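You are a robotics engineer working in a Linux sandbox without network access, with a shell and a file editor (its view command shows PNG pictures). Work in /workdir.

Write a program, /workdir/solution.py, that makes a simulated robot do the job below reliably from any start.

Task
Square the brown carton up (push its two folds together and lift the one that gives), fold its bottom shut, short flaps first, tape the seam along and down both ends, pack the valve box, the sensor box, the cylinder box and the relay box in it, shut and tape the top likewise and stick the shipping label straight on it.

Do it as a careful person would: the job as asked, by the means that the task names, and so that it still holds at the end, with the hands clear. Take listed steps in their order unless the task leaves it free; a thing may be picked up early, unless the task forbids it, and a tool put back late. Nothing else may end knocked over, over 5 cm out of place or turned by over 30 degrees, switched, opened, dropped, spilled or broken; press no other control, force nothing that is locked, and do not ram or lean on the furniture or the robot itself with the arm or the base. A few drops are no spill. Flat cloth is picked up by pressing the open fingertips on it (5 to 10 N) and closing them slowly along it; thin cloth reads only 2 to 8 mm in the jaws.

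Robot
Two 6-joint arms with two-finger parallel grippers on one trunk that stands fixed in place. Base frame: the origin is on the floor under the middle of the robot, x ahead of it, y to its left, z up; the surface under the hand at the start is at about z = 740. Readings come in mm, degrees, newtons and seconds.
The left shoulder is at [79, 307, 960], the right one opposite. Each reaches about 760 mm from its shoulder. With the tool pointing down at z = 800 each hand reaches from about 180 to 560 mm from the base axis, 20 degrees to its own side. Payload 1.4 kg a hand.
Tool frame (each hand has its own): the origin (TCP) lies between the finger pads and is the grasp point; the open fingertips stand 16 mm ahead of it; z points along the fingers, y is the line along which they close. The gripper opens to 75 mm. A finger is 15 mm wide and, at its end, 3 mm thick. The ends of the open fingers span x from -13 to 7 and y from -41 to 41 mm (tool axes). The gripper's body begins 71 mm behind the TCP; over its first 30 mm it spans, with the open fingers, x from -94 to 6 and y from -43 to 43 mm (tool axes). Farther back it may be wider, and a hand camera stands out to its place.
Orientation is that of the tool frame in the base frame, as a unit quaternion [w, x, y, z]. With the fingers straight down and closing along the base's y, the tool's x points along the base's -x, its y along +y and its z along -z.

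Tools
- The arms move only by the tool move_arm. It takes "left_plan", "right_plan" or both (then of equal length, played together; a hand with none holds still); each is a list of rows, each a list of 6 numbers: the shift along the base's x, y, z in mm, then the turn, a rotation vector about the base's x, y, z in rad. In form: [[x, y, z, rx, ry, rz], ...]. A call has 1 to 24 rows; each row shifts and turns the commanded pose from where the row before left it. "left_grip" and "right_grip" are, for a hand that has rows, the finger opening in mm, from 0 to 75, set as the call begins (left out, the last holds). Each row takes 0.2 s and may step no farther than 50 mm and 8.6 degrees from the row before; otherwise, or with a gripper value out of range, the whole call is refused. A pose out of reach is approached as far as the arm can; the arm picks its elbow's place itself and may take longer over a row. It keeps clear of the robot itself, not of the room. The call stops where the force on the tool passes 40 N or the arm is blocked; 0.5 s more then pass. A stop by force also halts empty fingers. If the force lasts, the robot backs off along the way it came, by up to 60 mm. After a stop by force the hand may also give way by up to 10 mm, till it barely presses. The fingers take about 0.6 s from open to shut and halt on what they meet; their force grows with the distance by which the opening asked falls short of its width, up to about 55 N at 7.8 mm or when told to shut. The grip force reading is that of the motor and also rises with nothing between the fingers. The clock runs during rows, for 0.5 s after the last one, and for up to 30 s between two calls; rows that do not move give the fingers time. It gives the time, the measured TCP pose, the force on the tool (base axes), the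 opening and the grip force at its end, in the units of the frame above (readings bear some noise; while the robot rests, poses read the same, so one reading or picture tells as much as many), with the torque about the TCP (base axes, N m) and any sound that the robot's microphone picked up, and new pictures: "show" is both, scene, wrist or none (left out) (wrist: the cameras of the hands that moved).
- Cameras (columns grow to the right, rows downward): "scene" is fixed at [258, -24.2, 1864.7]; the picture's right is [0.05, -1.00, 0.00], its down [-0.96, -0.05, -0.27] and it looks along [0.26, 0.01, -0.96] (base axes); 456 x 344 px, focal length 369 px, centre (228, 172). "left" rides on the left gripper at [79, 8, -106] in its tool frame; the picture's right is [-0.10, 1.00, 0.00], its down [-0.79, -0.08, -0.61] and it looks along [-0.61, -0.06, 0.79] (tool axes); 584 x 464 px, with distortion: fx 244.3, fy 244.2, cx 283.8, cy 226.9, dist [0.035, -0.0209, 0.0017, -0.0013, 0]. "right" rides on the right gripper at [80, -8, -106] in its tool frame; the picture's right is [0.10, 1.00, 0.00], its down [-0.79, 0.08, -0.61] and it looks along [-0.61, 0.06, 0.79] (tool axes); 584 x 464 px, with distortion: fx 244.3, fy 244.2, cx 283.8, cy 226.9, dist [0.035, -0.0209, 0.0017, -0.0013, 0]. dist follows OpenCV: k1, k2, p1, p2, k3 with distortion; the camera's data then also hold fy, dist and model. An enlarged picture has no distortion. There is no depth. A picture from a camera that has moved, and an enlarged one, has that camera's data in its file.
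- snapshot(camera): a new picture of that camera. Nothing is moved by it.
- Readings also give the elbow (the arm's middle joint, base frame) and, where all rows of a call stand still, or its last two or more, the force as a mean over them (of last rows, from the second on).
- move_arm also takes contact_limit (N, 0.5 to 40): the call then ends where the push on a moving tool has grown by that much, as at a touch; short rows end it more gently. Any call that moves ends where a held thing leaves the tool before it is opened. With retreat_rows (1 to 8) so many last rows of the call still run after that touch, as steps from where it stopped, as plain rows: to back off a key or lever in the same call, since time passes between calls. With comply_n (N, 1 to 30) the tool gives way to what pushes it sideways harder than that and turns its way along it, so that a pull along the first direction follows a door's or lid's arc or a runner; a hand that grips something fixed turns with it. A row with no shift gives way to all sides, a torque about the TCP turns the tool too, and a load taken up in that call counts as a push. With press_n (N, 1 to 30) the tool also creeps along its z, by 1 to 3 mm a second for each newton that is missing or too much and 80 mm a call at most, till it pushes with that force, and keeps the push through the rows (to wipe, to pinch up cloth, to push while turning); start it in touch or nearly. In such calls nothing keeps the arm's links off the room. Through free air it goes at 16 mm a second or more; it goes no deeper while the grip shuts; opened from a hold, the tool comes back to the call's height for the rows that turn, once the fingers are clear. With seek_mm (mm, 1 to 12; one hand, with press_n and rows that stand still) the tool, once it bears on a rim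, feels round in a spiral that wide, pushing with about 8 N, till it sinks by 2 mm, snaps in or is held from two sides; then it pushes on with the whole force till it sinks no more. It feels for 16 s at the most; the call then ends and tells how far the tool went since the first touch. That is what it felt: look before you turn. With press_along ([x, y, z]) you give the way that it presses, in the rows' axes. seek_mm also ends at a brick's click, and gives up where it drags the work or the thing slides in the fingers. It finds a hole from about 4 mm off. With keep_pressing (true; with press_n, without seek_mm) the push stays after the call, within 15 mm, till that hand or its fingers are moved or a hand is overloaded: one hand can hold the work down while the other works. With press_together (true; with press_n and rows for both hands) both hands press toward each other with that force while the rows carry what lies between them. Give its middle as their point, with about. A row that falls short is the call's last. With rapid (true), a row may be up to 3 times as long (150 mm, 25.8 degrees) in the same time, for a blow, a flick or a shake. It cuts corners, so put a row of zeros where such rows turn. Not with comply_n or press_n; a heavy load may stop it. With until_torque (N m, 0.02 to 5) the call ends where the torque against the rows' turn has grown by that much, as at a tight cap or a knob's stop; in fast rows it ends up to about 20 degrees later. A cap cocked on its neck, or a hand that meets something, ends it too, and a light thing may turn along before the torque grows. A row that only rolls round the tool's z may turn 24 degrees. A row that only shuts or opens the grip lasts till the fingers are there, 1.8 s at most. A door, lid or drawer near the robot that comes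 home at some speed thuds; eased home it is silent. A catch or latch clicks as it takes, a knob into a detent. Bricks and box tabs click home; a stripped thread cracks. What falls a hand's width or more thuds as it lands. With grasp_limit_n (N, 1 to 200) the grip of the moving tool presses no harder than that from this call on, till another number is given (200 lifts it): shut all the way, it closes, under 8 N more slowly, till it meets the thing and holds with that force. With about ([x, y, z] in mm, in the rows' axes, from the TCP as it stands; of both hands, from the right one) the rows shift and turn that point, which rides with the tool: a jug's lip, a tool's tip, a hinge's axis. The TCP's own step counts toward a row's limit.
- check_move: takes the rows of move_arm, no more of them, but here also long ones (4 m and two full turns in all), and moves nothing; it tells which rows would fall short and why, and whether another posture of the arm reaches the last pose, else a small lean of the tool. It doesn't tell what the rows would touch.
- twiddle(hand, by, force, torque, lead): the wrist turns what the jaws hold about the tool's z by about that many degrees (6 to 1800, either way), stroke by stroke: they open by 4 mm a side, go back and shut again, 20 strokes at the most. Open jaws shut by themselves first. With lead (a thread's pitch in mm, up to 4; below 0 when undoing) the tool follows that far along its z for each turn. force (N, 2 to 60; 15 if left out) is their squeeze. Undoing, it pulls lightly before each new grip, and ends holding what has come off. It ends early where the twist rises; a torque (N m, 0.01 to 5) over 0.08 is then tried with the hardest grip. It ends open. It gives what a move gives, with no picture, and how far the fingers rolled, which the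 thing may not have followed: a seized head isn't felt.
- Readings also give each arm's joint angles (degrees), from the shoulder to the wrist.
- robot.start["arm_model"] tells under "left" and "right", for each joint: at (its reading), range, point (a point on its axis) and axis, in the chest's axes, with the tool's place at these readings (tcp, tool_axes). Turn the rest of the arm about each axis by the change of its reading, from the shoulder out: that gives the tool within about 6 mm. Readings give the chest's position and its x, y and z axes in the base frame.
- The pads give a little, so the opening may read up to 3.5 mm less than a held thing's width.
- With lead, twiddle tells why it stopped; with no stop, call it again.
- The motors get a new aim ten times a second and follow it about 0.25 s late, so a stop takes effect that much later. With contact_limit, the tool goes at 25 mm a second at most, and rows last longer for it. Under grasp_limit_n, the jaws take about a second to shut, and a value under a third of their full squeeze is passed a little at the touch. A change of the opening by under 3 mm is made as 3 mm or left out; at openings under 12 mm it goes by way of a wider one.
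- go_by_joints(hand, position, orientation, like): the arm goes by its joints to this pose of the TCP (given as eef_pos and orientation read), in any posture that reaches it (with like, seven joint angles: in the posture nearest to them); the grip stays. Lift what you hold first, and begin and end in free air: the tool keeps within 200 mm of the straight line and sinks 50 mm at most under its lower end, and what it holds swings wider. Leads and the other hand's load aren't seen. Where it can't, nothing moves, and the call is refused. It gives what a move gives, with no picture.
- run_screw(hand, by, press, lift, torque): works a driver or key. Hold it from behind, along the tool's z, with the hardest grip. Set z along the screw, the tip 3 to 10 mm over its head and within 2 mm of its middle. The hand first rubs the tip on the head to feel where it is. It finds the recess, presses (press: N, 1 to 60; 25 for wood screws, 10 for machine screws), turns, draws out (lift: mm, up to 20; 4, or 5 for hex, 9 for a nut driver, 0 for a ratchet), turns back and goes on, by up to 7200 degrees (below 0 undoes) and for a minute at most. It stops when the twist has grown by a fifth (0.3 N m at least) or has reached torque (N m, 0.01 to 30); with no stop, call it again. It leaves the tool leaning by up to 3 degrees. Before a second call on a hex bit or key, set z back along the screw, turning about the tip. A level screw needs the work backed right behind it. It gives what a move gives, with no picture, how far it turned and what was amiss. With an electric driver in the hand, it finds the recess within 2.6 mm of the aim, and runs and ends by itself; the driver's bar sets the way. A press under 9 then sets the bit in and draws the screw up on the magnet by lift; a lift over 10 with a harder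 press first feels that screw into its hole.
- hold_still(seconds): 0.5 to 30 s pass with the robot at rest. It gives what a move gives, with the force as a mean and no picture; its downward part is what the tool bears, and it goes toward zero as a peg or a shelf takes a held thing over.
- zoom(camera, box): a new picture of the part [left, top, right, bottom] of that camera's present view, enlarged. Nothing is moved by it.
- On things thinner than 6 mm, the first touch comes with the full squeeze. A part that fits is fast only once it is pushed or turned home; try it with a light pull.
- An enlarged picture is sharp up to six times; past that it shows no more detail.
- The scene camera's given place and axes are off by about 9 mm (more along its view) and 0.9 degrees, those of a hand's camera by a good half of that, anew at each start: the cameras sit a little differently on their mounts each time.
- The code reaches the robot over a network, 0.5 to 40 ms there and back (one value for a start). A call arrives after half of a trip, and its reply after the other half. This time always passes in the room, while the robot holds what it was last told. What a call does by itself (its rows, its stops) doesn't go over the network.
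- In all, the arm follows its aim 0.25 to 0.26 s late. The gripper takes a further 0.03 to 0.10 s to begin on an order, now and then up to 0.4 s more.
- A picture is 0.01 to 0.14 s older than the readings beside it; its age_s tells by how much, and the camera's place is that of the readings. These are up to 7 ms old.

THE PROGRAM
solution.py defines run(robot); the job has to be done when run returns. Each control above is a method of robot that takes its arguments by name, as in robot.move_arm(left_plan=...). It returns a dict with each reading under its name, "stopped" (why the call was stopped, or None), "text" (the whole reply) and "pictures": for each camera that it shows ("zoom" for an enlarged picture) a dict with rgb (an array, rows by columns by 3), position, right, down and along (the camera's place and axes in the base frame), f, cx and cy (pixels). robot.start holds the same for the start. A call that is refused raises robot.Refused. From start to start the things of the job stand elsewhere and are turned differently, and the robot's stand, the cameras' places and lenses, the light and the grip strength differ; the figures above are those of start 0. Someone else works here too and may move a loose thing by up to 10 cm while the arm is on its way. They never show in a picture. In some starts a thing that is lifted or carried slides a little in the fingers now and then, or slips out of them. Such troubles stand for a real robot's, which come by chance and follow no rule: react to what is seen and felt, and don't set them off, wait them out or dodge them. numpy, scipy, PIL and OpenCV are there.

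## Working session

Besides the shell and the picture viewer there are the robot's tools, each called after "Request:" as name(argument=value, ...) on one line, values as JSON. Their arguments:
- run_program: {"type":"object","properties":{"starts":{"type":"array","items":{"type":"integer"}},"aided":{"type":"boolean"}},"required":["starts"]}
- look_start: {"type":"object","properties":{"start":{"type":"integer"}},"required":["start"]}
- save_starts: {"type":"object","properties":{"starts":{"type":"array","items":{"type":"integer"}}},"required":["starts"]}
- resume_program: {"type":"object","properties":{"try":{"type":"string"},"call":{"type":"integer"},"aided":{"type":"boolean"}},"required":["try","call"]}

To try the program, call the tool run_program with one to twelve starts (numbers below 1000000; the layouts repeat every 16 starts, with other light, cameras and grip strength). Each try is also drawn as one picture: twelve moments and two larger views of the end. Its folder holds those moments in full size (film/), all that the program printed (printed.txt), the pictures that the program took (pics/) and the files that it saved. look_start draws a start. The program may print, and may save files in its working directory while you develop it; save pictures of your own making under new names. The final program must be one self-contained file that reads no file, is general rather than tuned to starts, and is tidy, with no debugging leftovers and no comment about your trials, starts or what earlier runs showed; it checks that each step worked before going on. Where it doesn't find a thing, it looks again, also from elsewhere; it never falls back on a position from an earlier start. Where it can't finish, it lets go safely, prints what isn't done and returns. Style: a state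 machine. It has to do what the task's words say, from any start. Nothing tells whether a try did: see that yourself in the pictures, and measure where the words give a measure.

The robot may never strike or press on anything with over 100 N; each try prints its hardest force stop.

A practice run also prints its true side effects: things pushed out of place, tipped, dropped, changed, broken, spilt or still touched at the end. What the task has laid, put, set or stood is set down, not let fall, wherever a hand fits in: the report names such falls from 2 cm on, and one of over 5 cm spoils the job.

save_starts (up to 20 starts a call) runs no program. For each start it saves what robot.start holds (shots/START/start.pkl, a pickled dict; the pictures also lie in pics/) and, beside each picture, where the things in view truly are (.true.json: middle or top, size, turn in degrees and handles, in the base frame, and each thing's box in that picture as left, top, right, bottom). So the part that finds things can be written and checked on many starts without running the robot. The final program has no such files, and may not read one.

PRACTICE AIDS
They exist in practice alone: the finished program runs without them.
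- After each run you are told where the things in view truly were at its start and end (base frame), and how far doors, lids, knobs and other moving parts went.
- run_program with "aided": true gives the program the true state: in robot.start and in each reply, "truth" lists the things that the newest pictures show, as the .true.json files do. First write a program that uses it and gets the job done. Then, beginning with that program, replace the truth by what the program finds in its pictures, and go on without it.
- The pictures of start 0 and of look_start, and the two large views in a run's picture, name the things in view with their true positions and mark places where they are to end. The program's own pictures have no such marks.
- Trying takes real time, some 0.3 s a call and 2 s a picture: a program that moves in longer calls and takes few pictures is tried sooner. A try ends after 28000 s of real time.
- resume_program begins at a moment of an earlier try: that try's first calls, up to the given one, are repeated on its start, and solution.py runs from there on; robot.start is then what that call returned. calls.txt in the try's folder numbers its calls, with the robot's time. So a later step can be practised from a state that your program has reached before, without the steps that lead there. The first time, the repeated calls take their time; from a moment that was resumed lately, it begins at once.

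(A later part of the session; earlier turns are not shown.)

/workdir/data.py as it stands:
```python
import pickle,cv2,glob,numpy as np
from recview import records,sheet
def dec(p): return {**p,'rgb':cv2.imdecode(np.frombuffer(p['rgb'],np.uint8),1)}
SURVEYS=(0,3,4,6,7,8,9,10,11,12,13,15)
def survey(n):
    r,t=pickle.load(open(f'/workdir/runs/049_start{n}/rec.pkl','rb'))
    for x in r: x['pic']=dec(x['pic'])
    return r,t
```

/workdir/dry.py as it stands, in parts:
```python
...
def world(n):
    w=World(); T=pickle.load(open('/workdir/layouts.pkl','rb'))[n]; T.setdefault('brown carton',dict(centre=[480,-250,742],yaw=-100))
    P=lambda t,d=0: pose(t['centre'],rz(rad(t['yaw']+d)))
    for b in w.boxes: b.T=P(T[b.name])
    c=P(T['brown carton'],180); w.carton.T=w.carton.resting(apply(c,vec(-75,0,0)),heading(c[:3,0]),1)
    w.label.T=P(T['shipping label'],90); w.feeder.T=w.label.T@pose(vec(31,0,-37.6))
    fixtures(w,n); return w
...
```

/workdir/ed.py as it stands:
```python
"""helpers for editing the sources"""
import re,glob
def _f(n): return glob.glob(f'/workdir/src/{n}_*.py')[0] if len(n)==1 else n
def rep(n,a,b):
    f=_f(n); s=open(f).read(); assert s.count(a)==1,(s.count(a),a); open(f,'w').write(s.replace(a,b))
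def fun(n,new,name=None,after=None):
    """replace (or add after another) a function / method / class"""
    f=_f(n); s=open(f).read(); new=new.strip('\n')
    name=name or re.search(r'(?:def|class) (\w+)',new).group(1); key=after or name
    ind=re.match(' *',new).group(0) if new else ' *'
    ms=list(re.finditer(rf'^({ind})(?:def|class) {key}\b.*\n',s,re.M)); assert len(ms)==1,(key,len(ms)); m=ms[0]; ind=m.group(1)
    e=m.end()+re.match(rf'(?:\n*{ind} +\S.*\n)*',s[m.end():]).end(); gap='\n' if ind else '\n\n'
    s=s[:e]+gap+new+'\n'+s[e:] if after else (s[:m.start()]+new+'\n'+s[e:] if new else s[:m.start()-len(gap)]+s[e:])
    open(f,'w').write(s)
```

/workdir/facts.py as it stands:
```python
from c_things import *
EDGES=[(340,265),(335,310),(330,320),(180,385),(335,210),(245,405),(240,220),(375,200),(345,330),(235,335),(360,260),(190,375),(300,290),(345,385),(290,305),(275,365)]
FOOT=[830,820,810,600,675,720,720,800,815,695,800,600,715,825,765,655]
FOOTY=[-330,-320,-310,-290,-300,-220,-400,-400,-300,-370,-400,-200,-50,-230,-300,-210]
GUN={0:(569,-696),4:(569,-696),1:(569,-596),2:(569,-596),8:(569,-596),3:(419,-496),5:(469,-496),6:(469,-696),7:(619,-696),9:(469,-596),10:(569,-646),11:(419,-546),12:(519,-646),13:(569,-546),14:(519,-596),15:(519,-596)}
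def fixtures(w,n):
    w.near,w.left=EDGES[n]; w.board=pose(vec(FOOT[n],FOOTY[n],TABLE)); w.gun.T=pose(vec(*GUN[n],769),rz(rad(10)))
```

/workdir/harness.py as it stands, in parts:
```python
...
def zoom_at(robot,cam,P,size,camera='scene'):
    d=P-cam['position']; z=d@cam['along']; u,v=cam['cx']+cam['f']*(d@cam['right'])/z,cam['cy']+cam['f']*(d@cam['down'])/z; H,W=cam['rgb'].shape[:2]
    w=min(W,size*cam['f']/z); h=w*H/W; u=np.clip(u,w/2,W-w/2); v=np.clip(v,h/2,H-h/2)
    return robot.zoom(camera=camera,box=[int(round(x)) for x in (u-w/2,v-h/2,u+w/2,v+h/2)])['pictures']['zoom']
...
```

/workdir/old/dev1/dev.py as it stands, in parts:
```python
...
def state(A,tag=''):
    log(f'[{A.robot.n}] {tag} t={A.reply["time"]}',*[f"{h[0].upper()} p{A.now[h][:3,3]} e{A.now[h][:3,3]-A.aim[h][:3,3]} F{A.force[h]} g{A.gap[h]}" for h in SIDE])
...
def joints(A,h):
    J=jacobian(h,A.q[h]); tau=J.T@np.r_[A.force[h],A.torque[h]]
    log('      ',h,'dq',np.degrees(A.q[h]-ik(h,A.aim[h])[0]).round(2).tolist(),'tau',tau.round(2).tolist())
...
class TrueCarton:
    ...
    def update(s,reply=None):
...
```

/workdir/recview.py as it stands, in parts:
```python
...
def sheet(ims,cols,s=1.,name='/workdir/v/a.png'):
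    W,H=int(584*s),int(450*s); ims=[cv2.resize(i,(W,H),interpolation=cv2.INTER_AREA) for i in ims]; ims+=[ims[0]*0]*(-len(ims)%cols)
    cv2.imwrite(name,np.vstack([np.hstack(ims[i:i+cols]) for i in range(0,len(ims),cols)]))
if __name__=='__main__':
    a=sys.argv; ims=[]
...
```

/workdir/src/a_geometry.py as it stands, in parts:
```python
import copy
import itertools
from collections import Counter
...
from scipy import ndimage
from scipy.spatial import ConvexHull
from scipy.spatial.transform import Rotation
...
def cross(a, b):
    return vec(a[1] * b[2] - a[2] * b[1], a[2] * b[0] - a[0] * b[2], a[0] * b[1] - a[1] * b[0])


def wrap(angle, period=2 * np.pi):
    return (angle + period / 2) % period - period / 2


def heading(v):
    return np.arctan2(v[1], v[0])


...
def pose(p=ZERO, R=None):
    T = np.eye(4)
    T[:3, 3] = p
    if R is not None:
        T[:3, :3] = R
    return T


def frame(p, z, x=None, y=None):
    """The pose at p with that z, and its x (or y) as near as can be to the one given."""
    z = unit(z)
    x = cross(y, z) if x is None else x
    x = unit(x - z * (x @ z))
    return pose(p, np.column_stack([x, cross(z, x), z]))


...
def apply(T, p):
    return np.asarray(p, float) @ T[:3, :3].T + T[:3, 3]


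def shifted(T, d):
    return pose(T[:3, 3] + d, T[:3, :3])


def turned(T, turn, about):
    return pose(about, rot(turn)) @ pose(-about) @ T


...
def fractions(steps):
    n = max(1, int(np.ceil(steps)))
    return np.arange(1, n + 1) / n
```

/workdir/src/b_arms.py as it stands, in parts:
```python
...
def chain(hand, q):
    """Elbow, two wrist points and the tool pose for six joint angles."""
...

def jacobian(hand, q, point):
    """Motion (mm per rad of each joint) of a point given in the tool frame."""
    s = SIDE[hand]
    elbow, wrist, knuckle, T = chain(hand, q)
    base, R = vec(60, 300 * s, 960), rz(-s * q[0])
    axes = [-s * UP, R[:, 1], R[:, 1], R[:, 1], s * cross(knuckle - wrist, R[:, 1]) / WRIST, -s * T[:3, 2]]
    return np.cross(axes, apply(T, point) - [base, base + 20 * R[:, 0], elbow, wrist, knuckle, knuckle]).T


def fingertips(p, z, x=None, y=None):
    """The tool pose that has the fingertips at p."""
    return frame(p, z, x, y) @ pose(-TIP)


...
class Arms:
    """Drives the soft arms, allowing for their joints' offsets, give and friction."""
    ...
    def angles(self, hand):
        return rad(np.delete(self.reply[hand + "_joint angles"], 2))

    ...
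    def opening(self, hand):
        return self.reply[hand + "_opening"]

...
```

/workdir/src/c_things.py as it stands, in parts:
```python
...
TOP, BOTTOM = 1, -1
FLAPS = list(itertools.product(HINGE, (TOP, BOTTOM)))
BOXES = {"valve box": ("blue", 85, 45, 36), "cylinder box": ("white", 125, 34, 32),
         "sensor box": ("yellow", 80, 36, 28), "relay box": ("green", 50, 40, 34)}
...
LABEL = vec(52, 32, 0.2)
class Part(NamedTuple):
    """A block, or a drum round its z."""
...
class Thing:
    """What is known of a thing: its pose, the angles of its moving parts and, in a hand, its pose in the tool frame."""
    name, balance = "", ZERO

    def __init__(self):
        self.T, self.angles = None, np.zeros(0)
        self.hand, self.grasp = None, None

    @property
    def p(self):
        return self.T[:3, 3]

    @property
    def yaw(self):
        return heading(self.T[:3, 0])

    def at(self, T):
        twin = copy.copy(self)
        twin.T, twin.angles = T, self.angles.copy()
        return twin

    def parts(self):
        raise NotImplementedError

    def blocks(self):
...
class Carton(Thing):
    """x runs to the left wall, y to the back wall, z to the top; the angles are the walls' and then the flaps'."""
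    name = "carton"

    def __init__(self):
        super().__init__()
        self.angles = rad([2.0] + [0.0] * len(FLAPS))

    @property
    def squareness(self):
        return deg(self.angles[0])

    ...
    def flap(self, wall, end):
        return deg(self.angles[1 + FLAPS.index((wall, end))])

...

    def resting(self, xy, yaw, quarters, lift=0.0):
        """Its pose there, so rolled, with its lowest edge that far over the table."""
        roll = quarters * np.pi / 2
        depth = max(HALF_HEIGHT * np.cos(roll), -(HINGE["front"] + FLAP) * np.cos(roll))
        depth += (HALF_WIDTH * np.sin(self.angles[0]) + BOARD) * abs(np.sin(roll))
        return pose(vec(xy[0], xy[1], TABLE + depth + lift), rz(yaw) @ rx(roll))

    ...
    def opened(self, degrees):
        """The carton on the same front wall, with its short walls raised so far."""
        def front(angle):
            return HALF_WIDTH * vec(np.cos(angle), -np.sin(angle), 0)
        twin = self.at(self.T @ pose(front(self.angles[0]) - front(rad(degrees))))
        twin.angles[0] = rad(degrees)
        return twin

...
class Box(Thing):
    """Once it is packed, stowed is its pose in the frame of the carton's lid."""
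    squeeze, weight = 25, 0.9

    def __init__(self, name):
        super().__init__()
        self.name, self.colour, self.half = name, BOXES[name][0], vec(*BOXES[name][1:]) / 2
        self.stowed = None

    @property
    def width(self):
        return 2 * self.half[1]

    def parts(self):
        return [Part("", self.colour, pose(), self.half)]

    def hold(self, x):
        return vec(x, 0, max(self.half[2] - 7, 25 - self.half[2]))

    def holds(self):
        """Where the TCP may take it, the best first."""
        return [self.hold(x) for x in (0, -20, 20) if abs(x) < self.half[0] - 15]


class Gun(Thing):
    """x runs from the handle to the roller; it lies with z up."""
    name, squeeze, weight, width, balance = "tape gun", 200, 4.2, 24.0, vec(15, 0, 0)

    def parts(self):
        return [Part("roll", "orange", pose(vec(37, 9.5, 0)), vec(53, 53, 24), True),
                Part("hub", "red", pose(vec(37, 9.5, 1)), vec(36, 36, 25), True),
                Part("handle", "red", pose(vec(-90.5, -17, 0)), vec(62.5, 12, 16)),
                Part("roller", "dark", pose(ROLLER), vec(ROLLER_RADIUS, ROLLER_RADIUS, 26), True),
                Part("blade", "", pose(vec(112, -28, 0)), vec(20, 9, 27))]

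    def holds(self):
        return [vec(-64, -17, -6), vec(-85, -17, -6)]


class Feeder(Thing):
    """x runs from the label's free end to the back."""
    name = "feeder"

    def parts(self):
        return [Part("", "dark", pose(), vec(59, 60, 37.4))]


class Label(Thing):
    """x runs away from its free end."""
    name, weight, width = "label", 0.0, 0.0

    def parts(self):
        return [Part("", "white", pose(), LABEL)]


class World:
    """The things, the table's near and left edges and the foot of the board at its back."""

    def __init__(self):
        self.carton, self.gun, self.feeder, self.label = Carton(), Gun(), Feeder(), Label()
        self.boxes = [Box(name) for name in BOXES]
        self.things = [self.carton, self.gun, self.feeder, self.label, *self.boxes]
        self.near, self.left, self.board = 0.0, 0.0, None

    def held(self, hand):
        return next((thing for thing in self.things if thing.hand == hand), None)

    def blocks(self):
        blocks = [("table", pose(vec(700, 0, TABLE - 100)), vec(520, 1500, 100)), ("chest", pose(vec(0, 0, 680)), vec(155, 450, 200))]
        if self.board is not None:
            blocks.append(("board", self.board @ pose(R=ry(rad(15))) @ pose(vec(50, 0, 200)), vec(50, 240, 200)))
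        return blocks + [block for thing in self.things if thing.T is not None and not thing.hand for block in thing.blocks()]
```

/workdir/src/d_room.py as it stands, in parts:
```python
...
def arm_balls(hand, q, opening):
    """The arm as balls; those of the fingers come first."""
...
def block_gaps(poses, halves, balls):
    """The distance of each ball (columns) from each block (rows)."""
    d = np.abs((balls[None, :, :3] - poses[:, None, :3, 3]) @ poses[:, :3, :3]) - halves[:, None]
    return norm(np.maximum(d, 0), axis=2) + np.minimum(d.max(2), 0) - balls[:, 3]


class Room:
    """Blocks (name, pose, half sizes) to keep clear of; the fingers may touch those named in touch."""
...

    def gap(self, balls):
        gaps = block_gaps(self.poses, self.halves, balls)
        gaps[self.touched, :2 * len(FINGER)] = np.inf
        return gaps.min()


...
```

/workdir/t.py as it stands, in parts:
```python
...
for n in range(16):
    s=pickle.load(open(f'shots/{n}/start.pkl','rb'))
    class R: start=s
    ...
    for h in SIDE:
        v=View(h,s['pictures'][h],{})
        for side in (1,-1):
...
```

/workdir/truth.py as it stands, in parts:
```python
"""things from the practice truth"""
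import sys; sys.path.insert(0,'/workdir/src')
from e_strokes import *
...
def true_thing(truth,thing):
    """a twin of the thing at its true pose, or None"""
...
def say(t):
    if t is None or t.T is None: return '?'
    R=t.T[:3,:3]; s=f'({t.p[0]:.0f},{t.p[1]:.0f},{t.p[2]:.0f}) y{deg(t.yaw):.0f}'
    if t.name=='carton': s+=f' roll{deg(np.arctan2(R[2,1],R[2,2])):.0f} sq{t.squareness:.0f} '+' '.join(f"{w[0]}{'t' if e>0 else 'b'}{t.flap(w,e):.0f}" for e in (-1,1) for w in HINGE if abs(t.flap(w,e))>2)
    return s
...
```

View /workdir/v/a.png

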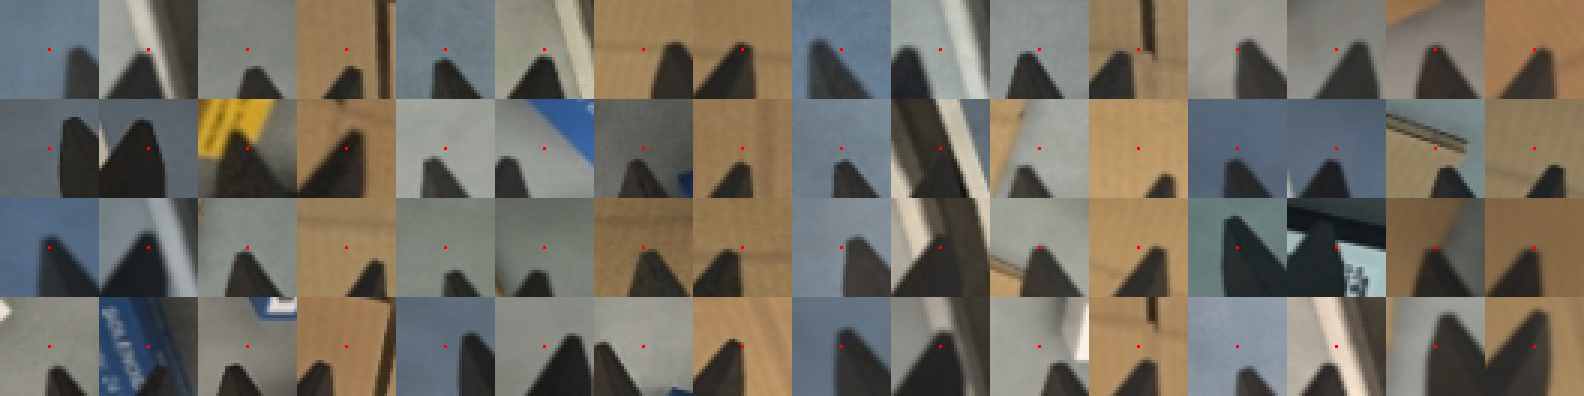

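```bash
cd /workdir && export OMP_NUM_THREADS=1 && cat > src/f_eyes.py <<'EOF'
from e_strokes import *
# ---------------------------------------------------------------- pictures

# A colour's range of hue (degrees) and its least saturation; brown takes in the tape's orange.
HUES = {"brown": (15, 46, 0.22), "orange": (20, 42, 0.5), "yellow": (36, 62, 0.2), "red": (-20, 14, 0.35),
        "green": (95, 160, 0.13), "blue": (200, 240, 0.3)}
COLOURS = [*HUES, "white", "dark", ""]
WARM = COLOURS.index("yellow")  # the colours up to this one do not show against each other
BARE_TABLE = np.array([[x, y, TABLE] for x in range(380, 600, 12) for y in range(-700, 190, 12)])
ARM_GROUPS = [range(0, 9), range(9, 18), range(18, 27), range(27, 31), (26, 31, 32), range(32, 38)]
HIDDEN = -1


def sample(image, pixels, *layer, order=1, outside=0):
    return ndimage.map_coordinates(image, np.broadcast_arrays(*layer, pixels[..., 1], pixels[..., 0]), order=order, cval=outside)


def circle(n):
    return np.array([[np.cos(a), np.sin(a)] for a in 2 * np.pi * fractions(n)])


@functools.cache
def wireframe(half, drum):
    """Points along a part's edges, each with the normals of the two faces that meet there."""
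    ring = circle(24) if drum else itertools.product((-1, 1), repeat=2)
    hull, rows = ConvexHull([vec(*xy, z) * half for xy in ring for z in (-1, 1)]), []
    for (face, k), neighbour in np.ndenumerate(hull.neighbors):
        a, b = hull.equations[[face, neighbour], :3]
        p, q = hull.points[np.delete(hull.simplices[face], k)]
        if face < neighbour and a @ b < 0.999 and norm(q - p) > 2:
            steps = fractions(norm(q - p) / 7)
            rows += [[p + t * (q - p), a, b] for t in steps - steps[0] / 2]
    return hull.points, *np.array(rows).transpose(1, 0, 2)


class Rim(NamedTuple):
    """Points of an outline: their part and colour, their place and the way out, in the room and in the picture."""
    part: np.ndarray
    colour: np.ndarray
    point: np.ndarray
    out: np.ndarray
    pixel: np.ndarray
    normal: np.ndarray
    scale: np.ndarray


class View:
    """A picture freed of distortion, with a map for each colour."""

    def __init__(self, camera, picture, arms, greys):
        self.camera = camera
        self.joints = {hand: (arms.angles(hand), arms.opening(hand)) for hand in SIDE}
        self.f = vec(picture["f"], picture.get("fy", picture["f"]))
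        self.centre = vec(picture["cx"], picture["cy"]) - 0.5
        self.T = frame(picture["position"], picture["along"], x=vec(*picture["right"]))
        rgb = picture["rgb"].astype(np.float32) + 8
        if "dist" in picture:
            rgb = cv2.undistort(rgb, np.vstack([np.column_stack([np.diag(self.f), self.centre]), UP]), vec(*picture["dist"]))
        self.blank = ndimage.binary_dilation(rgb[..., 1] < 8, iterations=3, border_value=1)
        greys[camera] = self.table_grey(rgb, greys.get(camera, vec(140, 140, 133)))
        self.rgb = np.float32(rgb / greys[camera])
        hue, saturation, self.light = cv2.split(cv2.cvtColor(cv2.GaussianBlur(self.rgb, (0, 0), 0.6), cv2.COLOR_RGB2HSV))
        maps = {"white": np.clip((self.light - 1.04) / 0.28, 0, 1.3) * (saturation < 0.17), "dark": (self.light < 0.68) & (saturation < 0.3)}
        for colour, (low, high, least) in HUES.items():
            maps[colour] = ((hue - low) % 360 < high - low) & (saturation > least)
        for colour in ("yellow", "green", "blue"):
            maps[colour] = np.maximum(maps[colour], 0.5 * maps["white"])
        lettering = np.ones((2 * round(self.f[0] / (70 if camera in SIDE else 330)) + 1,) * 2)
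        self.maps = np.array([cv2.morphologyEx(np.float32(maps[colour]), cv2.MORPH_CLOSE, lettering) for colour in COLOURS[:-1]])

    def table_grey(self, rgb, before):
        """The colour of the bare table in this picture, or as before if too little of it shows."""
        greys = sample(rgb.transpose(2, 0, 1), self.project(BARE_TABLE)[0][:, None], np.arange(3), order=0) / before
        greys = greys[(greys[:, 1] > 0.67) & (np.ptp(greys, axis=1) < 0.2 * greys[:, 1])]
        return before * np.median(greys, axis=0) if len(greys) > 60 else before

    def project(self, points):
        """Their pixels and depths."""
        local = (points - self.T[:3, 3]) @ self.T[:3, :3]
        return local[..., :2] / np.maximum(local[..., 2:], 1) * self.f + self.centre, local[..., 2]

    def paint(self, canvas, points, value, radii=None):
        """Fills the outline of these points, or of balls round them."""
        pixels, depths = self.project(points)
        ahead = depths > (15 if radii is None else radii + 12)
        if radii is not None:
            pixels = pixels[:, None] + circle(8) * (radii * self.f[0] / np.maximum(depths, 1))[:, None, None]
        if ahead.any():
            cv2.fillConvexPoly(canvas, cv2.convexHull(np.int32(16 * pixels[ahead].reshape(-1, 2))), int(value), shift=4)

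    def hidden(self, offsets):
        """Where the picture shows nothing, or an arm."""
        canvas = np.uint8(self.blank)
        for hand, (q, opening) in self.joints.items():
            balls = arm_balls(hand, q + offsets[hand], opening)
            for group in ARM_GROUPS[:3 if hand == self.camera else None]:
                self.paint(canvas, balls[group, :3], 1, balls[group, 3] + (1 if hand == self.camera else 5))
        return canvas > 0

    def outlines(self, things, hidden):
        """The part of each thing's outline that should show."""
        canvas, eye, rims = np.full(hidden.shape, len(COLOURS), np.int16), self.T[:3, 3], {}
        for number, thing in enumerate(sorted(things, key=lambda t: -norm(t.p - eye)), 1):
            rows = []
            for k, part in sorted(enumerate(thing.parts()), key=lambda p: -norm(apply(thing.T, p[1].pose[:3, 3]) - eye)):
                T, colour = thing.T @ part.pose, COLOURS.index(part.colour)
                corners, points, a, b = wireframe(tuple(part.half), part.drum)
                self.paint(canvas, apply(T, np.vstack([corners, points])), 16 * number + max(colour, WARM))
                rays = points - apply(inv(T), eye)
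                on = ((rays * a).sum(1) * (rays * b).sum(1) < 0) & bool(part.colour)
                out = np.abs((rays * b).sum(1))[on, None] * a[on] + np.abs((rays * a).sum(1))[on, None] * b[on]
                rows.append((np.full(len(out), k), np.full(len(out), colour), apply(T, points[on]), out @ T[:3, :3].T))
            rims[thing] = number, self.rim(*map(np.concatenate, zip(*rows)))
        canvas[hidden] = HIDDEN
        for thing, (number, rim) in rims.items():
            inside, outside = (sample(canvas, rim.pixel + d * rim.normal, order=0, outside=HIDDEN) for d in (-2.5, 2.5))
            own = np.maximum(rim.colour, WARM)
            shows = (inside == 16 * number + own) & (outside % 16 != own) & (outside != HIDDEN) & (rim.scale > 0)
            rims[thing] = Rim(*(column[shows] for column in rim))
        return rims

    def rim(self, part, colour, point, out):
        out = out / norm(out, axis=1, keepdims=True)
        pixel, depth = self.project(point)
        normal = out @ self.T[:3, :2]
        length = norm(normal, axis=1)
        return Rim(part, colour, point, out, pixel, normal / length[:, None], self.f[0] / depth / length)

    def misses(self, rim, reach):
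        """How many pixels farther out than each point its colour ends; nan where it does not within reach."""
        steps = np.arange(-int(reach.max()) - 3, int(reach.max()) + 4)
        profiles = sample(self.maps, rim.pixel[:, None] + steps[:, None] * rim.normal[:, None], rim.colour[:, None])
        drops = ndimage.correlate1d(profiles, vec(1, 1, 1, 0, -1, -1, -1) / 3) * (np.abs(steps) <= reach[:, None])
        best = (drops * (1 - 0.25 * (steps / reach[:, None]) ** 2)).argmax(1)
        across = rim.pixel[:, None] + (steps[best, None] + np.arange(-3, 4))[..., None] * rim.normal[:, None]
        changes = (np.diff(sample(self.rgb.transpose(2, 0, 1), across[:, :, None], np.arange(3)), axis=1) ** 2).sum(2) + 1e-9
        return np.where(drops.max(1) > 0.4, steps[best] + changes @ np.arange(-2.5, 3) / changes.sum(1), np.nan)

    def find_fingertips(self, tool):
        """The fingertips that stand out in a hand's own picture: their places on the tool and their pixels."""
        tips = {side: vec(7, side * (self.joints[self.camera][1] / 2 + 1.5), 16) for side in (1, -1)}
        pixels = {side: self.project(apply(tool, tip))[0] for side, tip in tips.items()}
        drawn, found = np.full(self.light.shape, 255, np.uint8), []
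        for side, pixel in pixels.items():
            wedge = np.array([[-1.5, 0.7], [1.5, 0.7], [13, 18], [-5, 18]]) * (side, 1) * self.f / 244
            cv2.fillConvexPoly(drawn, np.int32(16 * (pixel + wedge)), 0, cv2.LINE_AA, 4)
        for side, (u, v) in ((side, np.int32(pixel)) for side, pixel in pixels.items()):
            match = cv2.matchTemplate(np.minimum(self.light[v - 34:v + 35, u - 34:u + 35], 0.9), np.float32(drawn[v - 10:v + 11, u - 10:u + 11]), cv2.TM_CCOEFF_NORMED)
            _, likeness, _, place = cv2.minMaxLoc(match)
            if likeness > 0.88:
                found.append((tips[side], pixels[side] + place - 24))
        return found


# ---------------------------------------------------------------- finding things

def own_twists(T):
    """How a body moves (shift of the origin, turn) when it shifts along and turns about its own axes."""
    R = T[:3, :3]
    return np.block([[R, np.cross(T[:3, 3], R.T).T], [np.zeros((3, 3)), R]])


def nudged(T, step):
    return T @ pose(step[:3], rot(step[3:]))


class Eyes:
    """Fits the things' outlines to the pictures; a Kalman filter also learns how the cameras sit and how the joints misread."""

    def __init__(self, robot, arms, world):
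        self.robot, self.arms, self.world, self.greys = robot, arms, world, {}
        first = {camera: View(camera, picture, arms, self.greys) for camera, picture in robot.start["pictures"].items()}
        self.mount = {camera: inv(arms.now(camera)) @ view.T if camera in SIDE else view.T for camera, view in first.items()}
        self.overview, self.unused = first["scene"], [first[hand] for hand in SIDE]
        sizes = {**dict.fromkeys([*first, "left arm", "right arm"], 6), **{t.name: 6 + len(t.angles) for t in world.things}}
        self.slot = {name: slice(end - size, end) for (name, size), end in zip(sizes.items(), np.cumsum(list(sizes.values())))}
        self.cov = np.eye(sum(sizes.values()))
        self.doubt("scene", np.diag(vec(7, 7, 14, *rad([0.7] * 3)) ** 2))
        for hand in SIDE:
            self.doubt(hand, np.diag(vec(3.5, 3.5, 6, *rad([0.45] * 3)) ** 2))
            self.doubt(hand + " arm", np.diag(rad([0.5, 0.6, 0.6, 2, 2, 2]) ** 2))

    def doubt(self, name, cov):
        slot = self.slot[name]
        self.cov[slot], self.cov[:, slot] = 0, 0
        self.cov[slot, slot] = cov

    def loosen(self, thing):
        """Allows for the thing having slid on the table or in the fingers."""
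        if thing.hand:
            R, spread = thing.grasp[:3, :3], vec(4, 0.7, 4, *rad([1, 4, 1]))
        else:
            thing.T = thing.at_rest()
            R, spread = thing.T[:3, :3], vec(15, 15, 0.8, *rad([0.5, 0.5, 8]))
        A = block_diag(R.T * spread[:3], R.T * spread[3:], np.diag(thing.play()))
        self.doubt(thing.name, A @ A.T)

    # ---- taking pictures

    def scene_view(self, things):
        """The whole scene, or the part round these things enlarged."""
        if not things:
            self.overview = View("scene", self.robot.snapshot(camera="scene")["pictures"]["scene"], self.arms, self.greys)
            return self.overview
        size = vec(*self.overview.light.shape[::-1])
        pixels, depths = self.overview.project(np.array([thing.p for thing in things]))
        half = size * min(((np.ptp(pixels, axis=0) + 500 * self.overview.f / depths.mean()) / size).max(), 1) / 2
        middle = np.clip((pixels.min(0) + pixels.max(0)) / 2, half, size - half)
        reply = self.robot.zoom(camera="scene", box=[round(x) for x in (*(middle - half), *(middle + half))])
        return View("scene", reply["pictures"]["zoom"], self.arms, self.greys)

    def hand_view(self, hand):
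        return View(hand, self.robot.snapshot(camera=hand)["pictures"][hand], self.arms, self.greys)

    def tool(self, view):
        return fk(view.camera, view.joints[view.camera][0] + self.arms.offset[view.camera]) if view.camera in SIDE else pose()

    def place(self, views):
        """Puts the cameras and the held things where they are now believed to be."""
        for view in views:
            view.T = self.tool(view) @ self.mount[view.camera]
        for thing in self.world.things:
            if thing.hand:
                thing.T = self.arms.now(thing.hand) @ thing.grasp

    # ---- fitting

    def twists(self, view, name, T, hand):
        """How a body moves with each number of the filter's state."""
        twists = np.zeros((6, len(self.cov)))
        twists[:, self.slot[name]][:, :6] = own_twists(T)
        if hand in SIDE:
            twists[:, self.slot[hand + " arm"]] = joint_twists(hand, view.joints[hand][0] + self.arms.offset[hand])
        return twists

    def slopes(self, view, rim, twists, thing=None):
        """How many pixels each point of a rim moves out with each number of the filter's state."""
        slopes = np.hstack([rim.out, np.cross(rim.point, rim.out)]) @ (twists - self.twists(view, view.camera, view.T, view.camera))
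        if thing and len(thing.angles):
            before = np.array([inv(thing.T @ part.pose) for part in thing.parts()])
            for k, change in enumerate(0.001 * np.eye(len(thing.angles))):
                twin = thing.bent(change)
                moves = (twin.T @ np.array([part.pose for part in twin.parts()]) @ before - np.eye(4))[rim.part, :3] / 0.001
                slopes[:, self.slot[thing.name].start + 6 + k] = np.einsum("ni,nij,nj->n", rim.out, moves, np.insert(rim.point, 3, 1, axis=1))
        return slopes * rim.scale[:, None]

    def measure(self, view, tips, things, reach):
        """Slopes, misses and noise (pixels) of each thing's outline and of the fingertips."""
        for thing, rim in view.outlines(things, view.hidden(self.arms.offset)).items():
            if len(rim.part) > 3:
                slopes = self.slopes(view, rim, self.twists(view, thing.name, thing.T, thing.hand), thing)
                noise = np.hypot(0.8, 0.8 * rim.scale)
                likely = 3 * np.sqrt(((slopes @ self.cov) * slopes).sum(1))
                yield thing, slopes, view.misses(rim, 3 * noise + np.minimum(likely, reach)), noise
        for tip, pixel in tips:
            point = apply(self.tool(view), tip)
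            rim = view.rim(None, None, np.array([point] * 2), np.cross(point - view.T[:3, 3], view.T[:3, :2].T))
            twists = self.twists(view, view.camera, np.zeros((4, 4)), view.camera)
            yield None, self.slopes(view, rim, twists), ((pixel - rim.pixel) * rim.normal).sum(1), np.full(2, 1.5)

    def shift(self, step):
        for camera, mount in self.mount.items():
            self.mount[camera] = nudged(mount, step[self.slot[camera]])
        for hand in SIDE:
            self.arms.offset[hand] = self.arms.offset[hand] + step[self.slot[hand + " arm"]]
        for thing in self.world.known():
            own = step[self.slot[thing.name]]
            if thing.hand:
                thing.grasp = nudged(thing.grasp, own[:6])
            thing.become(thing.at(nudged(thing.T, own[:6])).bent(own[6:]))

    def fit(self, views, things):
        """Gives the things whose outlines disagree with the pictures; if there are none, the fit is kept."""
        prior, moved = np.linalg.inv(self.cov), np.zeros(len(self.cov))
        self.place(views)
        tips = [view.find_fingertips(self.tool(view)) if view.camera in SIDE else [] for view in views]
        for reach in (28, 20, 14, 9, 5, 3, 1, 0):
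            weights, pull, seen, agreed = prior.copy(), -prior @ moved, Counter(), Counter()
            for view, found in zip(views, tips):
                for thing, slopes, misses, noise in self.measure(view, found, things, reach):
                    good, misses = np.isfinite(misses), np.nan_to_num(misses)
                    weight = good * min(1, 12 / max(good.sum(), 1)) / ((noise + reach / 4) ** 2 + misses ** 2 / 2)
                    weights += slopes.T * weight @ slopes
                    pull += slopes.T * weight @ misses
                    seen[thing] += len(good)
                    agreed[thing] += good.sum()
            step = np.linalg.solve(weights, pull)
            moved += step
            self.shift(step)
            self.place(views)
        self.tally = {thing.name: (agreed[thing], seen[thing]) for thing in things if seen[thing]}
        refuted = [thing for thing in things if agreed[thing] < 0.6 * seen[thing] - 5]
        if refuted:
            self.shift(-moved)
            self.place(views)
        else:
            self.cov = np.linalg.inv(weights)
        return refuted

    # ---- searching

    def search(self, thing, views, reach):
        """Tries the thing at every place within reach and every turn; takes the best if it is good enough."""
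        start = thing.at(thing.at_rest())
        others = [t for t in self.world.known() if t is not thing]
        grid = np.array([[x, y, start.p[2]] for x in np.arange(*thing.range_x, thing.grain) for y in np.arange(-850, 450, thing.grain)]) - start.p
        grid = grid[norm(grid, axis=1) < reach]
        grid = grid[block_gaps(*Room(self.world.blocks(), ignore=(thing.name, "table")).arrays(), np.insert(start.p + grid, 3, 0, axis=1)).min(0) > 0]
        best, found = 0.3, None
        for view in views:
            hidden = view.hidden(self.arms.offset)
            maps = np.where(hidden, np.nan, view.maps)
            far = ndimage.distance_transform_edt(~(maps[COLOURS.index(thing.parts()[0].colour)] > 0.7))
            pixels, depths = view.project(start.p + grid)
            shifts = grid[sample(far, pixels, order=0, outside=1e4) * np.abs(depths) / view.f[0] < 2 * thing.grain]
            if not len(shifts):
                continue
            centred = copy.copy(view)
            centred.T, centred.f = frame(view.T[:3, 3], start.p - view.T[:3, 3], x=AHEAD), vec(0.6, 0.6) * norm(start.p - view.T[:3, 3])
            centred.centre = vec(*hidden.shape[::-1]) / 2
            for (cost, shape), turn in itertools.product(start.shapes(), thing.turns):
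                twin = shape.at(turned(shape.T, rad(turn) * UP, shape.p))
                rim = centred.outlines([twin], np.zeros_like(hidden))[twin]
                rim = Rim(*(column[::len(column) // 50 + 1] for column in rim))
                inside, outside = (sample(maps, view.project(shifts[:, None] + rim.point + d * rim.out)[0], rim.colour, order=0, outside=np.nan)
                                   for d in np.outer((-1, 1), thing.grain * np.resize((0.6, 1.2), len(rim.part)))[..., None])
                scores = np.nan_to_num(inside - outside - 0.2).mean(1) - cost
                if scores.max() > best:
                    best, found = scores.max(), twin.at(shifted(twin.T, shifts[scores.argmax()]))
        self.score = best
        if found:
            thing.become(found)
            self.loosen(thing)
        return bool(found)
EOF
python3 - <<'EOF'
from ed import *
rep('a','import itertools','import functools\nimport itertools')
rep('a','from scipy.spatial import ConvexHull','from scipy.linalg import block_diag\nfrom scipy.spatial import ConvexHull')
fun('b','''
def joint_twists(hand, q):
    """How the hand moves (shift of the origin, turn) per rad of each joint."""
    s = SIDE[hand]
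    elbow, wrist, knuckle, T = chain(hand, q)
    base, R = vec(60, 300 * s, 960), rz(-s * q[0])
    axes = [-s * UP, R[:, 1], R[:, 1], R[:, 1], s * cross(knuckle - wrist, R[:, 1]) / WRIST, -s * T[:3, 2]]
    return np.hstack([np.cross([base, base + 20 * R[:, 0], elbow, wrist, knuckle, knuckle], axes), axes]).T


def jacobian(hand, q, point):
    """Motion (mm per rad of each joint) of a point given in the tool frame."""
    twists = joint_twists(hand, q)
    return twists[:3] + np.cross(twists[3:].T, apply(fk(hand, q), point)).T
''',name='jacobian')
rep('c','''    name, balance = "", ZERO
''','''    name, balance, height = "", ZERO, 0.0
    range_x, grain, turns = (180, 820), 8.0, range(-180, 180, 8)  # where and how finely it is searched for
''')
rep('c','''    def parts(self):
        raise NotImplementedError
''','''    def become(self, twin):
        vars(self).update(vars(twin))

    def bent(self, changes):
        return self

    def play(self):
        """How far its angles may be from what is believed."""
        return self.angles

    def shapes(self):
        """How it may look by now, each led by a cost."""
        return [(0, self)]

    def at_rest(self):
        """Its pose, set level on the table; of one not yet found, across the middle of the table."""
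        xy, yaw = ((450, -100), np.pi / 2) if self.T is None else (self.p[:2], self.yaw)
        return pose(vec(*xy, TABLE + self.height), rz(yaw))

    def parts(self):
        raise NotImplementedError
''')
rep('c','''    name = "carton"
''','''    name, grain, turns = "carton", 12.0, range(-90, 90, 5)
''')
rep('c','''    def resting(self, xy''','''    def bent(self, changes):
        twin = self.opened(self.squareness + deg(changes[0]))
        twin.angles[1:] += changes[1:]
        return twin

    def play(self):
        if self.squareness < 4:
            return rad([0.2] + [0.5] * len(FLAPS))
        shut = max(self.flap("front", end) for end in (TOP, BOTTOM)) > 80
        return rad([2 if shut else 10] + [3 if abs(self.flap(*flap)) < 20 else 7 for flap in FLAPS])

    def at_rest(self):
        T = super().at_rest()
        return self.resting(T[:3, 3], heading(T[:3, 0]), 1 if self.T is None else self.quarters)

    def resting(self, xy''')
rep('c','''    squeeze, weight = 25, 0.9
''','''    squeeze, weight, grain, turns = 25, 0.9, 6.0, range(-90, 90, 10)
''')
rep('c','''    def parts(self):
        return [Part("", self.colour, pose(), self.half)]
''','''    @property
    def height(self):
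        return self.half[2]

    def parts(self):
        if self.colour == "white":
            return [Part("top", "white", pose(self.half * UP), vec(*self.half[:2], 0.2)), Part("sides", "", pose(), self.half)]
        return [Part("", self.colour, pose(), self.half)]
''')
rep('c','''"tape gun", 200, 4.2, 24.0, vec(15, 0, 0)
''','''"tape gun", 200, 4.2, 24.0, vec(15, 0, 0)
    height = 29.0
''')
rep('c','pose(vec(37, 9.5, 1)), vec(36, 36, 25), True)','pose(vec(37, 9.5, 24)), vec(36, 36, 0.5), True)')
fun('c','''
class Feeder(Thing):
    """x runs from the label's free end to the back."""
    name, height = "feeder", 37.4
    offered = pose(vec(-31, 0, 37.6))

    def parts(self):
        return [Part("label", "white", self.offered, LABEL), Part("body", "dark", pose(), vec(59, 60, self.height))]


class Board(Thing):
    """The picture board that leans at the back of the table; its origin is the middle of its foot, and y points to the robot."""
    name, range_x, grain, turns = "board", (540, 900), 12.0, (0,)
    lean = pose(R=rx(rad(15)))

    def parts(self):
        return [Part("", "white", self.lean @ pose(vec(0, 0, 200)), vec(240, 0.5, 200))]

    def blocks(self):
        return [("board", self.T @ self.lean @ pose(vec(0, -50, 200)), vec(240, 50, 200))]
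''',name='Feeder')
fun('c','''
class World:
    """The things and the table's near and left edges."""

    def __init__(self):
        self.carton, self.gun, self.feeder, self.label, self.board = Carton(), Gun(), Feeder(), Label(), Board()
        self.boxes = [Box(name) for name in BOXES]
        self.things = [self.board, self.carton, self.gun, self.feeder, self.label, *self.boxes]
        self.near, self.left = 0.0, 0.0

    def known(self):
        return [thing for thing in self.things if thing.T is not None]

    def held(self, hand):
        return next((thing for thing in self.things if thing.hand == hand), None)

    def blocks(self):
        blocks = [("table", pose(vec(700, 0, TABLE - 100)), vec(520, 1500, 100)), ("chest", pose(vec(0, 0, 680)), vec(155, 450, 200))]
        return blocks + [block for thing in self.known() if not thing.hand for block in thing.blocks()]
''')
rep('d','''    def gap(self, balls):''','''    def arrays(self):
        return self.poses, self.halves

    def gap(self, balls):''')
rep('facts.py','w.board=pose(vec(FOOT[n],FOOTY[n],TABLE))','w.board.T=pose(vec(FOOT[n],FOOTY[n],TABLE),rz(np.pi/2))')
EOF
cat > viz.py <<'EOF'
import sys; sys.path.insert(0,'/workdir/src')
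from f_eyes import *
COL=dict(brown=(150,100,50),orange=(255,130,0),yellow=(255,255,0),red=(255,0,0),green=(0,220,0),blue=(0,80,255))
def classes(v):
    M=dict(zip(COLOURS,v.maps)); im=np.repeat((100+100*M['white'])[...,None],3,2); im[M['dark']>0]=20
    for c,k in COL.items(): im[M[c]>.9]=k
    return im.clip(0,255).astype(np.uint8)[...,::-1]
def overlay(e,v,k=2):
    im=(v.rgb*150).clip(0,255).astype(np.uint8)[...,::-1]; h=v.hidden(e.arms.offset); im=cv2.resize(im,None,fx=k,fy=k)
    cv2.drawContours(im,[c*k for c in cv2.findContours(np.uint8(h),cv2.RETR_LIST,1)[0]],-1,(255,0,255),1)
    for t,rim in v.outlines(e.world.known(),h).items():
        if not len(rim.part): continue
        m=v.misses(rim,3*np.hypot(.8,.8*rim.scale))
        for p,x in zip(rim.pixel,m): cv2.circle(im,tuple(np.int32((p+.5)*k)),2,(0,0,255) if np.isnan(x) else (0,255,0),-1)
    return im
EOF
cat > surveytest.py <<'EOF'
import sys,time; sys.path.insert(0,'src')
from f_eyes import *
from data import *
from viz import *
from truth import *
import facts
def load(n):
    s=pickle.load(open(f'shots/{n}/start.pkl','rb'))
    class R: start=s
    a=Arms(R); w=World(); e=Eyes(R,a,w); r,t=survey(n); views={}
    for tag in dict.fromkeys(x['tag'] for x in r):
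        a.reply=dict(a.reply)
        for x in r:
            h=x['camera']
            if x['tag']==tag and h in SIDE and tag!='start':
                p=x['pic']; T=frame(p['position'],p['along'],x=p['right'])@inv(e.mount[h]); a.reply[h+'_joint angles']=np.insert(deg(ik(h,T)[0]),2,0); a.reply[h+'_opening']=74.9 if tag=='park' else 0
        views[tag]=[View('scene' if x['camera']=='zoom' else x['camera'],x['pic'],a,e.greys) for x in r if x['tag']==tag]
    return e,views,t
def first(e,views,verbose=True):
    w=e.world; out=[]
    for th in w.things:
        if th is w.label: continue
        t0=time.time(); ok=e.search(th,views['park'][:1],np.inf) or e.search(th,views['park'][1:3],np.inf); out.append(f'{th.name[:3]} {e.score:.2f} {time.time()-t0:.1f}s')
    if verbose: print('  search',*out,sep='; ')
def report(e,t):
    print('    ',*[f'{th.name[:3]} {(th.p-u.p).round().astype(int)}{deg(wrap(th.yaw-u.yaw)):.0f} {e.tally.get(th.name,(0,0))[0]}/{e.tally.get(th.name,(0,0))[1]}' for th in e.world.known() for u in [true_thing(t,th)] if u],sep='; ')
if __name__=='__main__':
  for n in map(int,sys.argv[1:]):
    e,views,t=load(n); w=e.world; print(n); first(e,views)
    vs=views['park']+views['start'][1:]
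    t0=time.time(); print('  refuted',[x.name for x in e.fit(vs,w.known())],f'{time.time()-t0:.1f}s', 'board',say(w.board),e.tally.get('board')); report(e,t)
    for tag in list(views)[2:]:
        print('  refuted',[x.name for x in e.fit(views[tag],w.known())]); report(e,t); vs=vs+views[tag]
    e.place(vs); sheet([overlay(e,v) for v in vs],3,1.1)
EOF
python3 surveytest.py 3
```

```text
3
  search; boa 0.30 0.1s; car 0.71 0.5s; tap 0.56 0.3s; fee 0.60 0.9s; val 0.44 0.1s; cyl 1.10 0.6s; sen 0.61 0.1s; rel 0.63 0.1s
  refuted [] 0.7s board ? None
    ; car [-16   1   1]-0 1415/1552; tap [-17   1   0]0 502/559; fee [-13  -4   1]-4 485/612; val [-14   2   0]1 329/330; cyl [-13   2   0]-0 203/204; sen [-12   1   0]-1 187/205; rel [-13   1  -1]0 180/181
  refuted []
    ; car [-15   0   1]-0 437/448; tap [-17   0   0]0 294/331; fee [-12  -4   0]-3 158/175; val [-13   1   0]1 41/43; cyl [-12   2   0]-0 41/41; sen [-10   0   0]-1 44/44; rel [-11   0  -1]0 38/38
  refuted []
    ; car [-15   0   1]-0 278/278; tap [-16   0   0]0 248/295; fee [-13  -4   0]-3 170/197; val [-13   1   0]1 71/71; cyl [-13   1   0]-0 0/0; sen [-12   0   0]-1 27/28; rel [-13   1  -1]0 10/10
```

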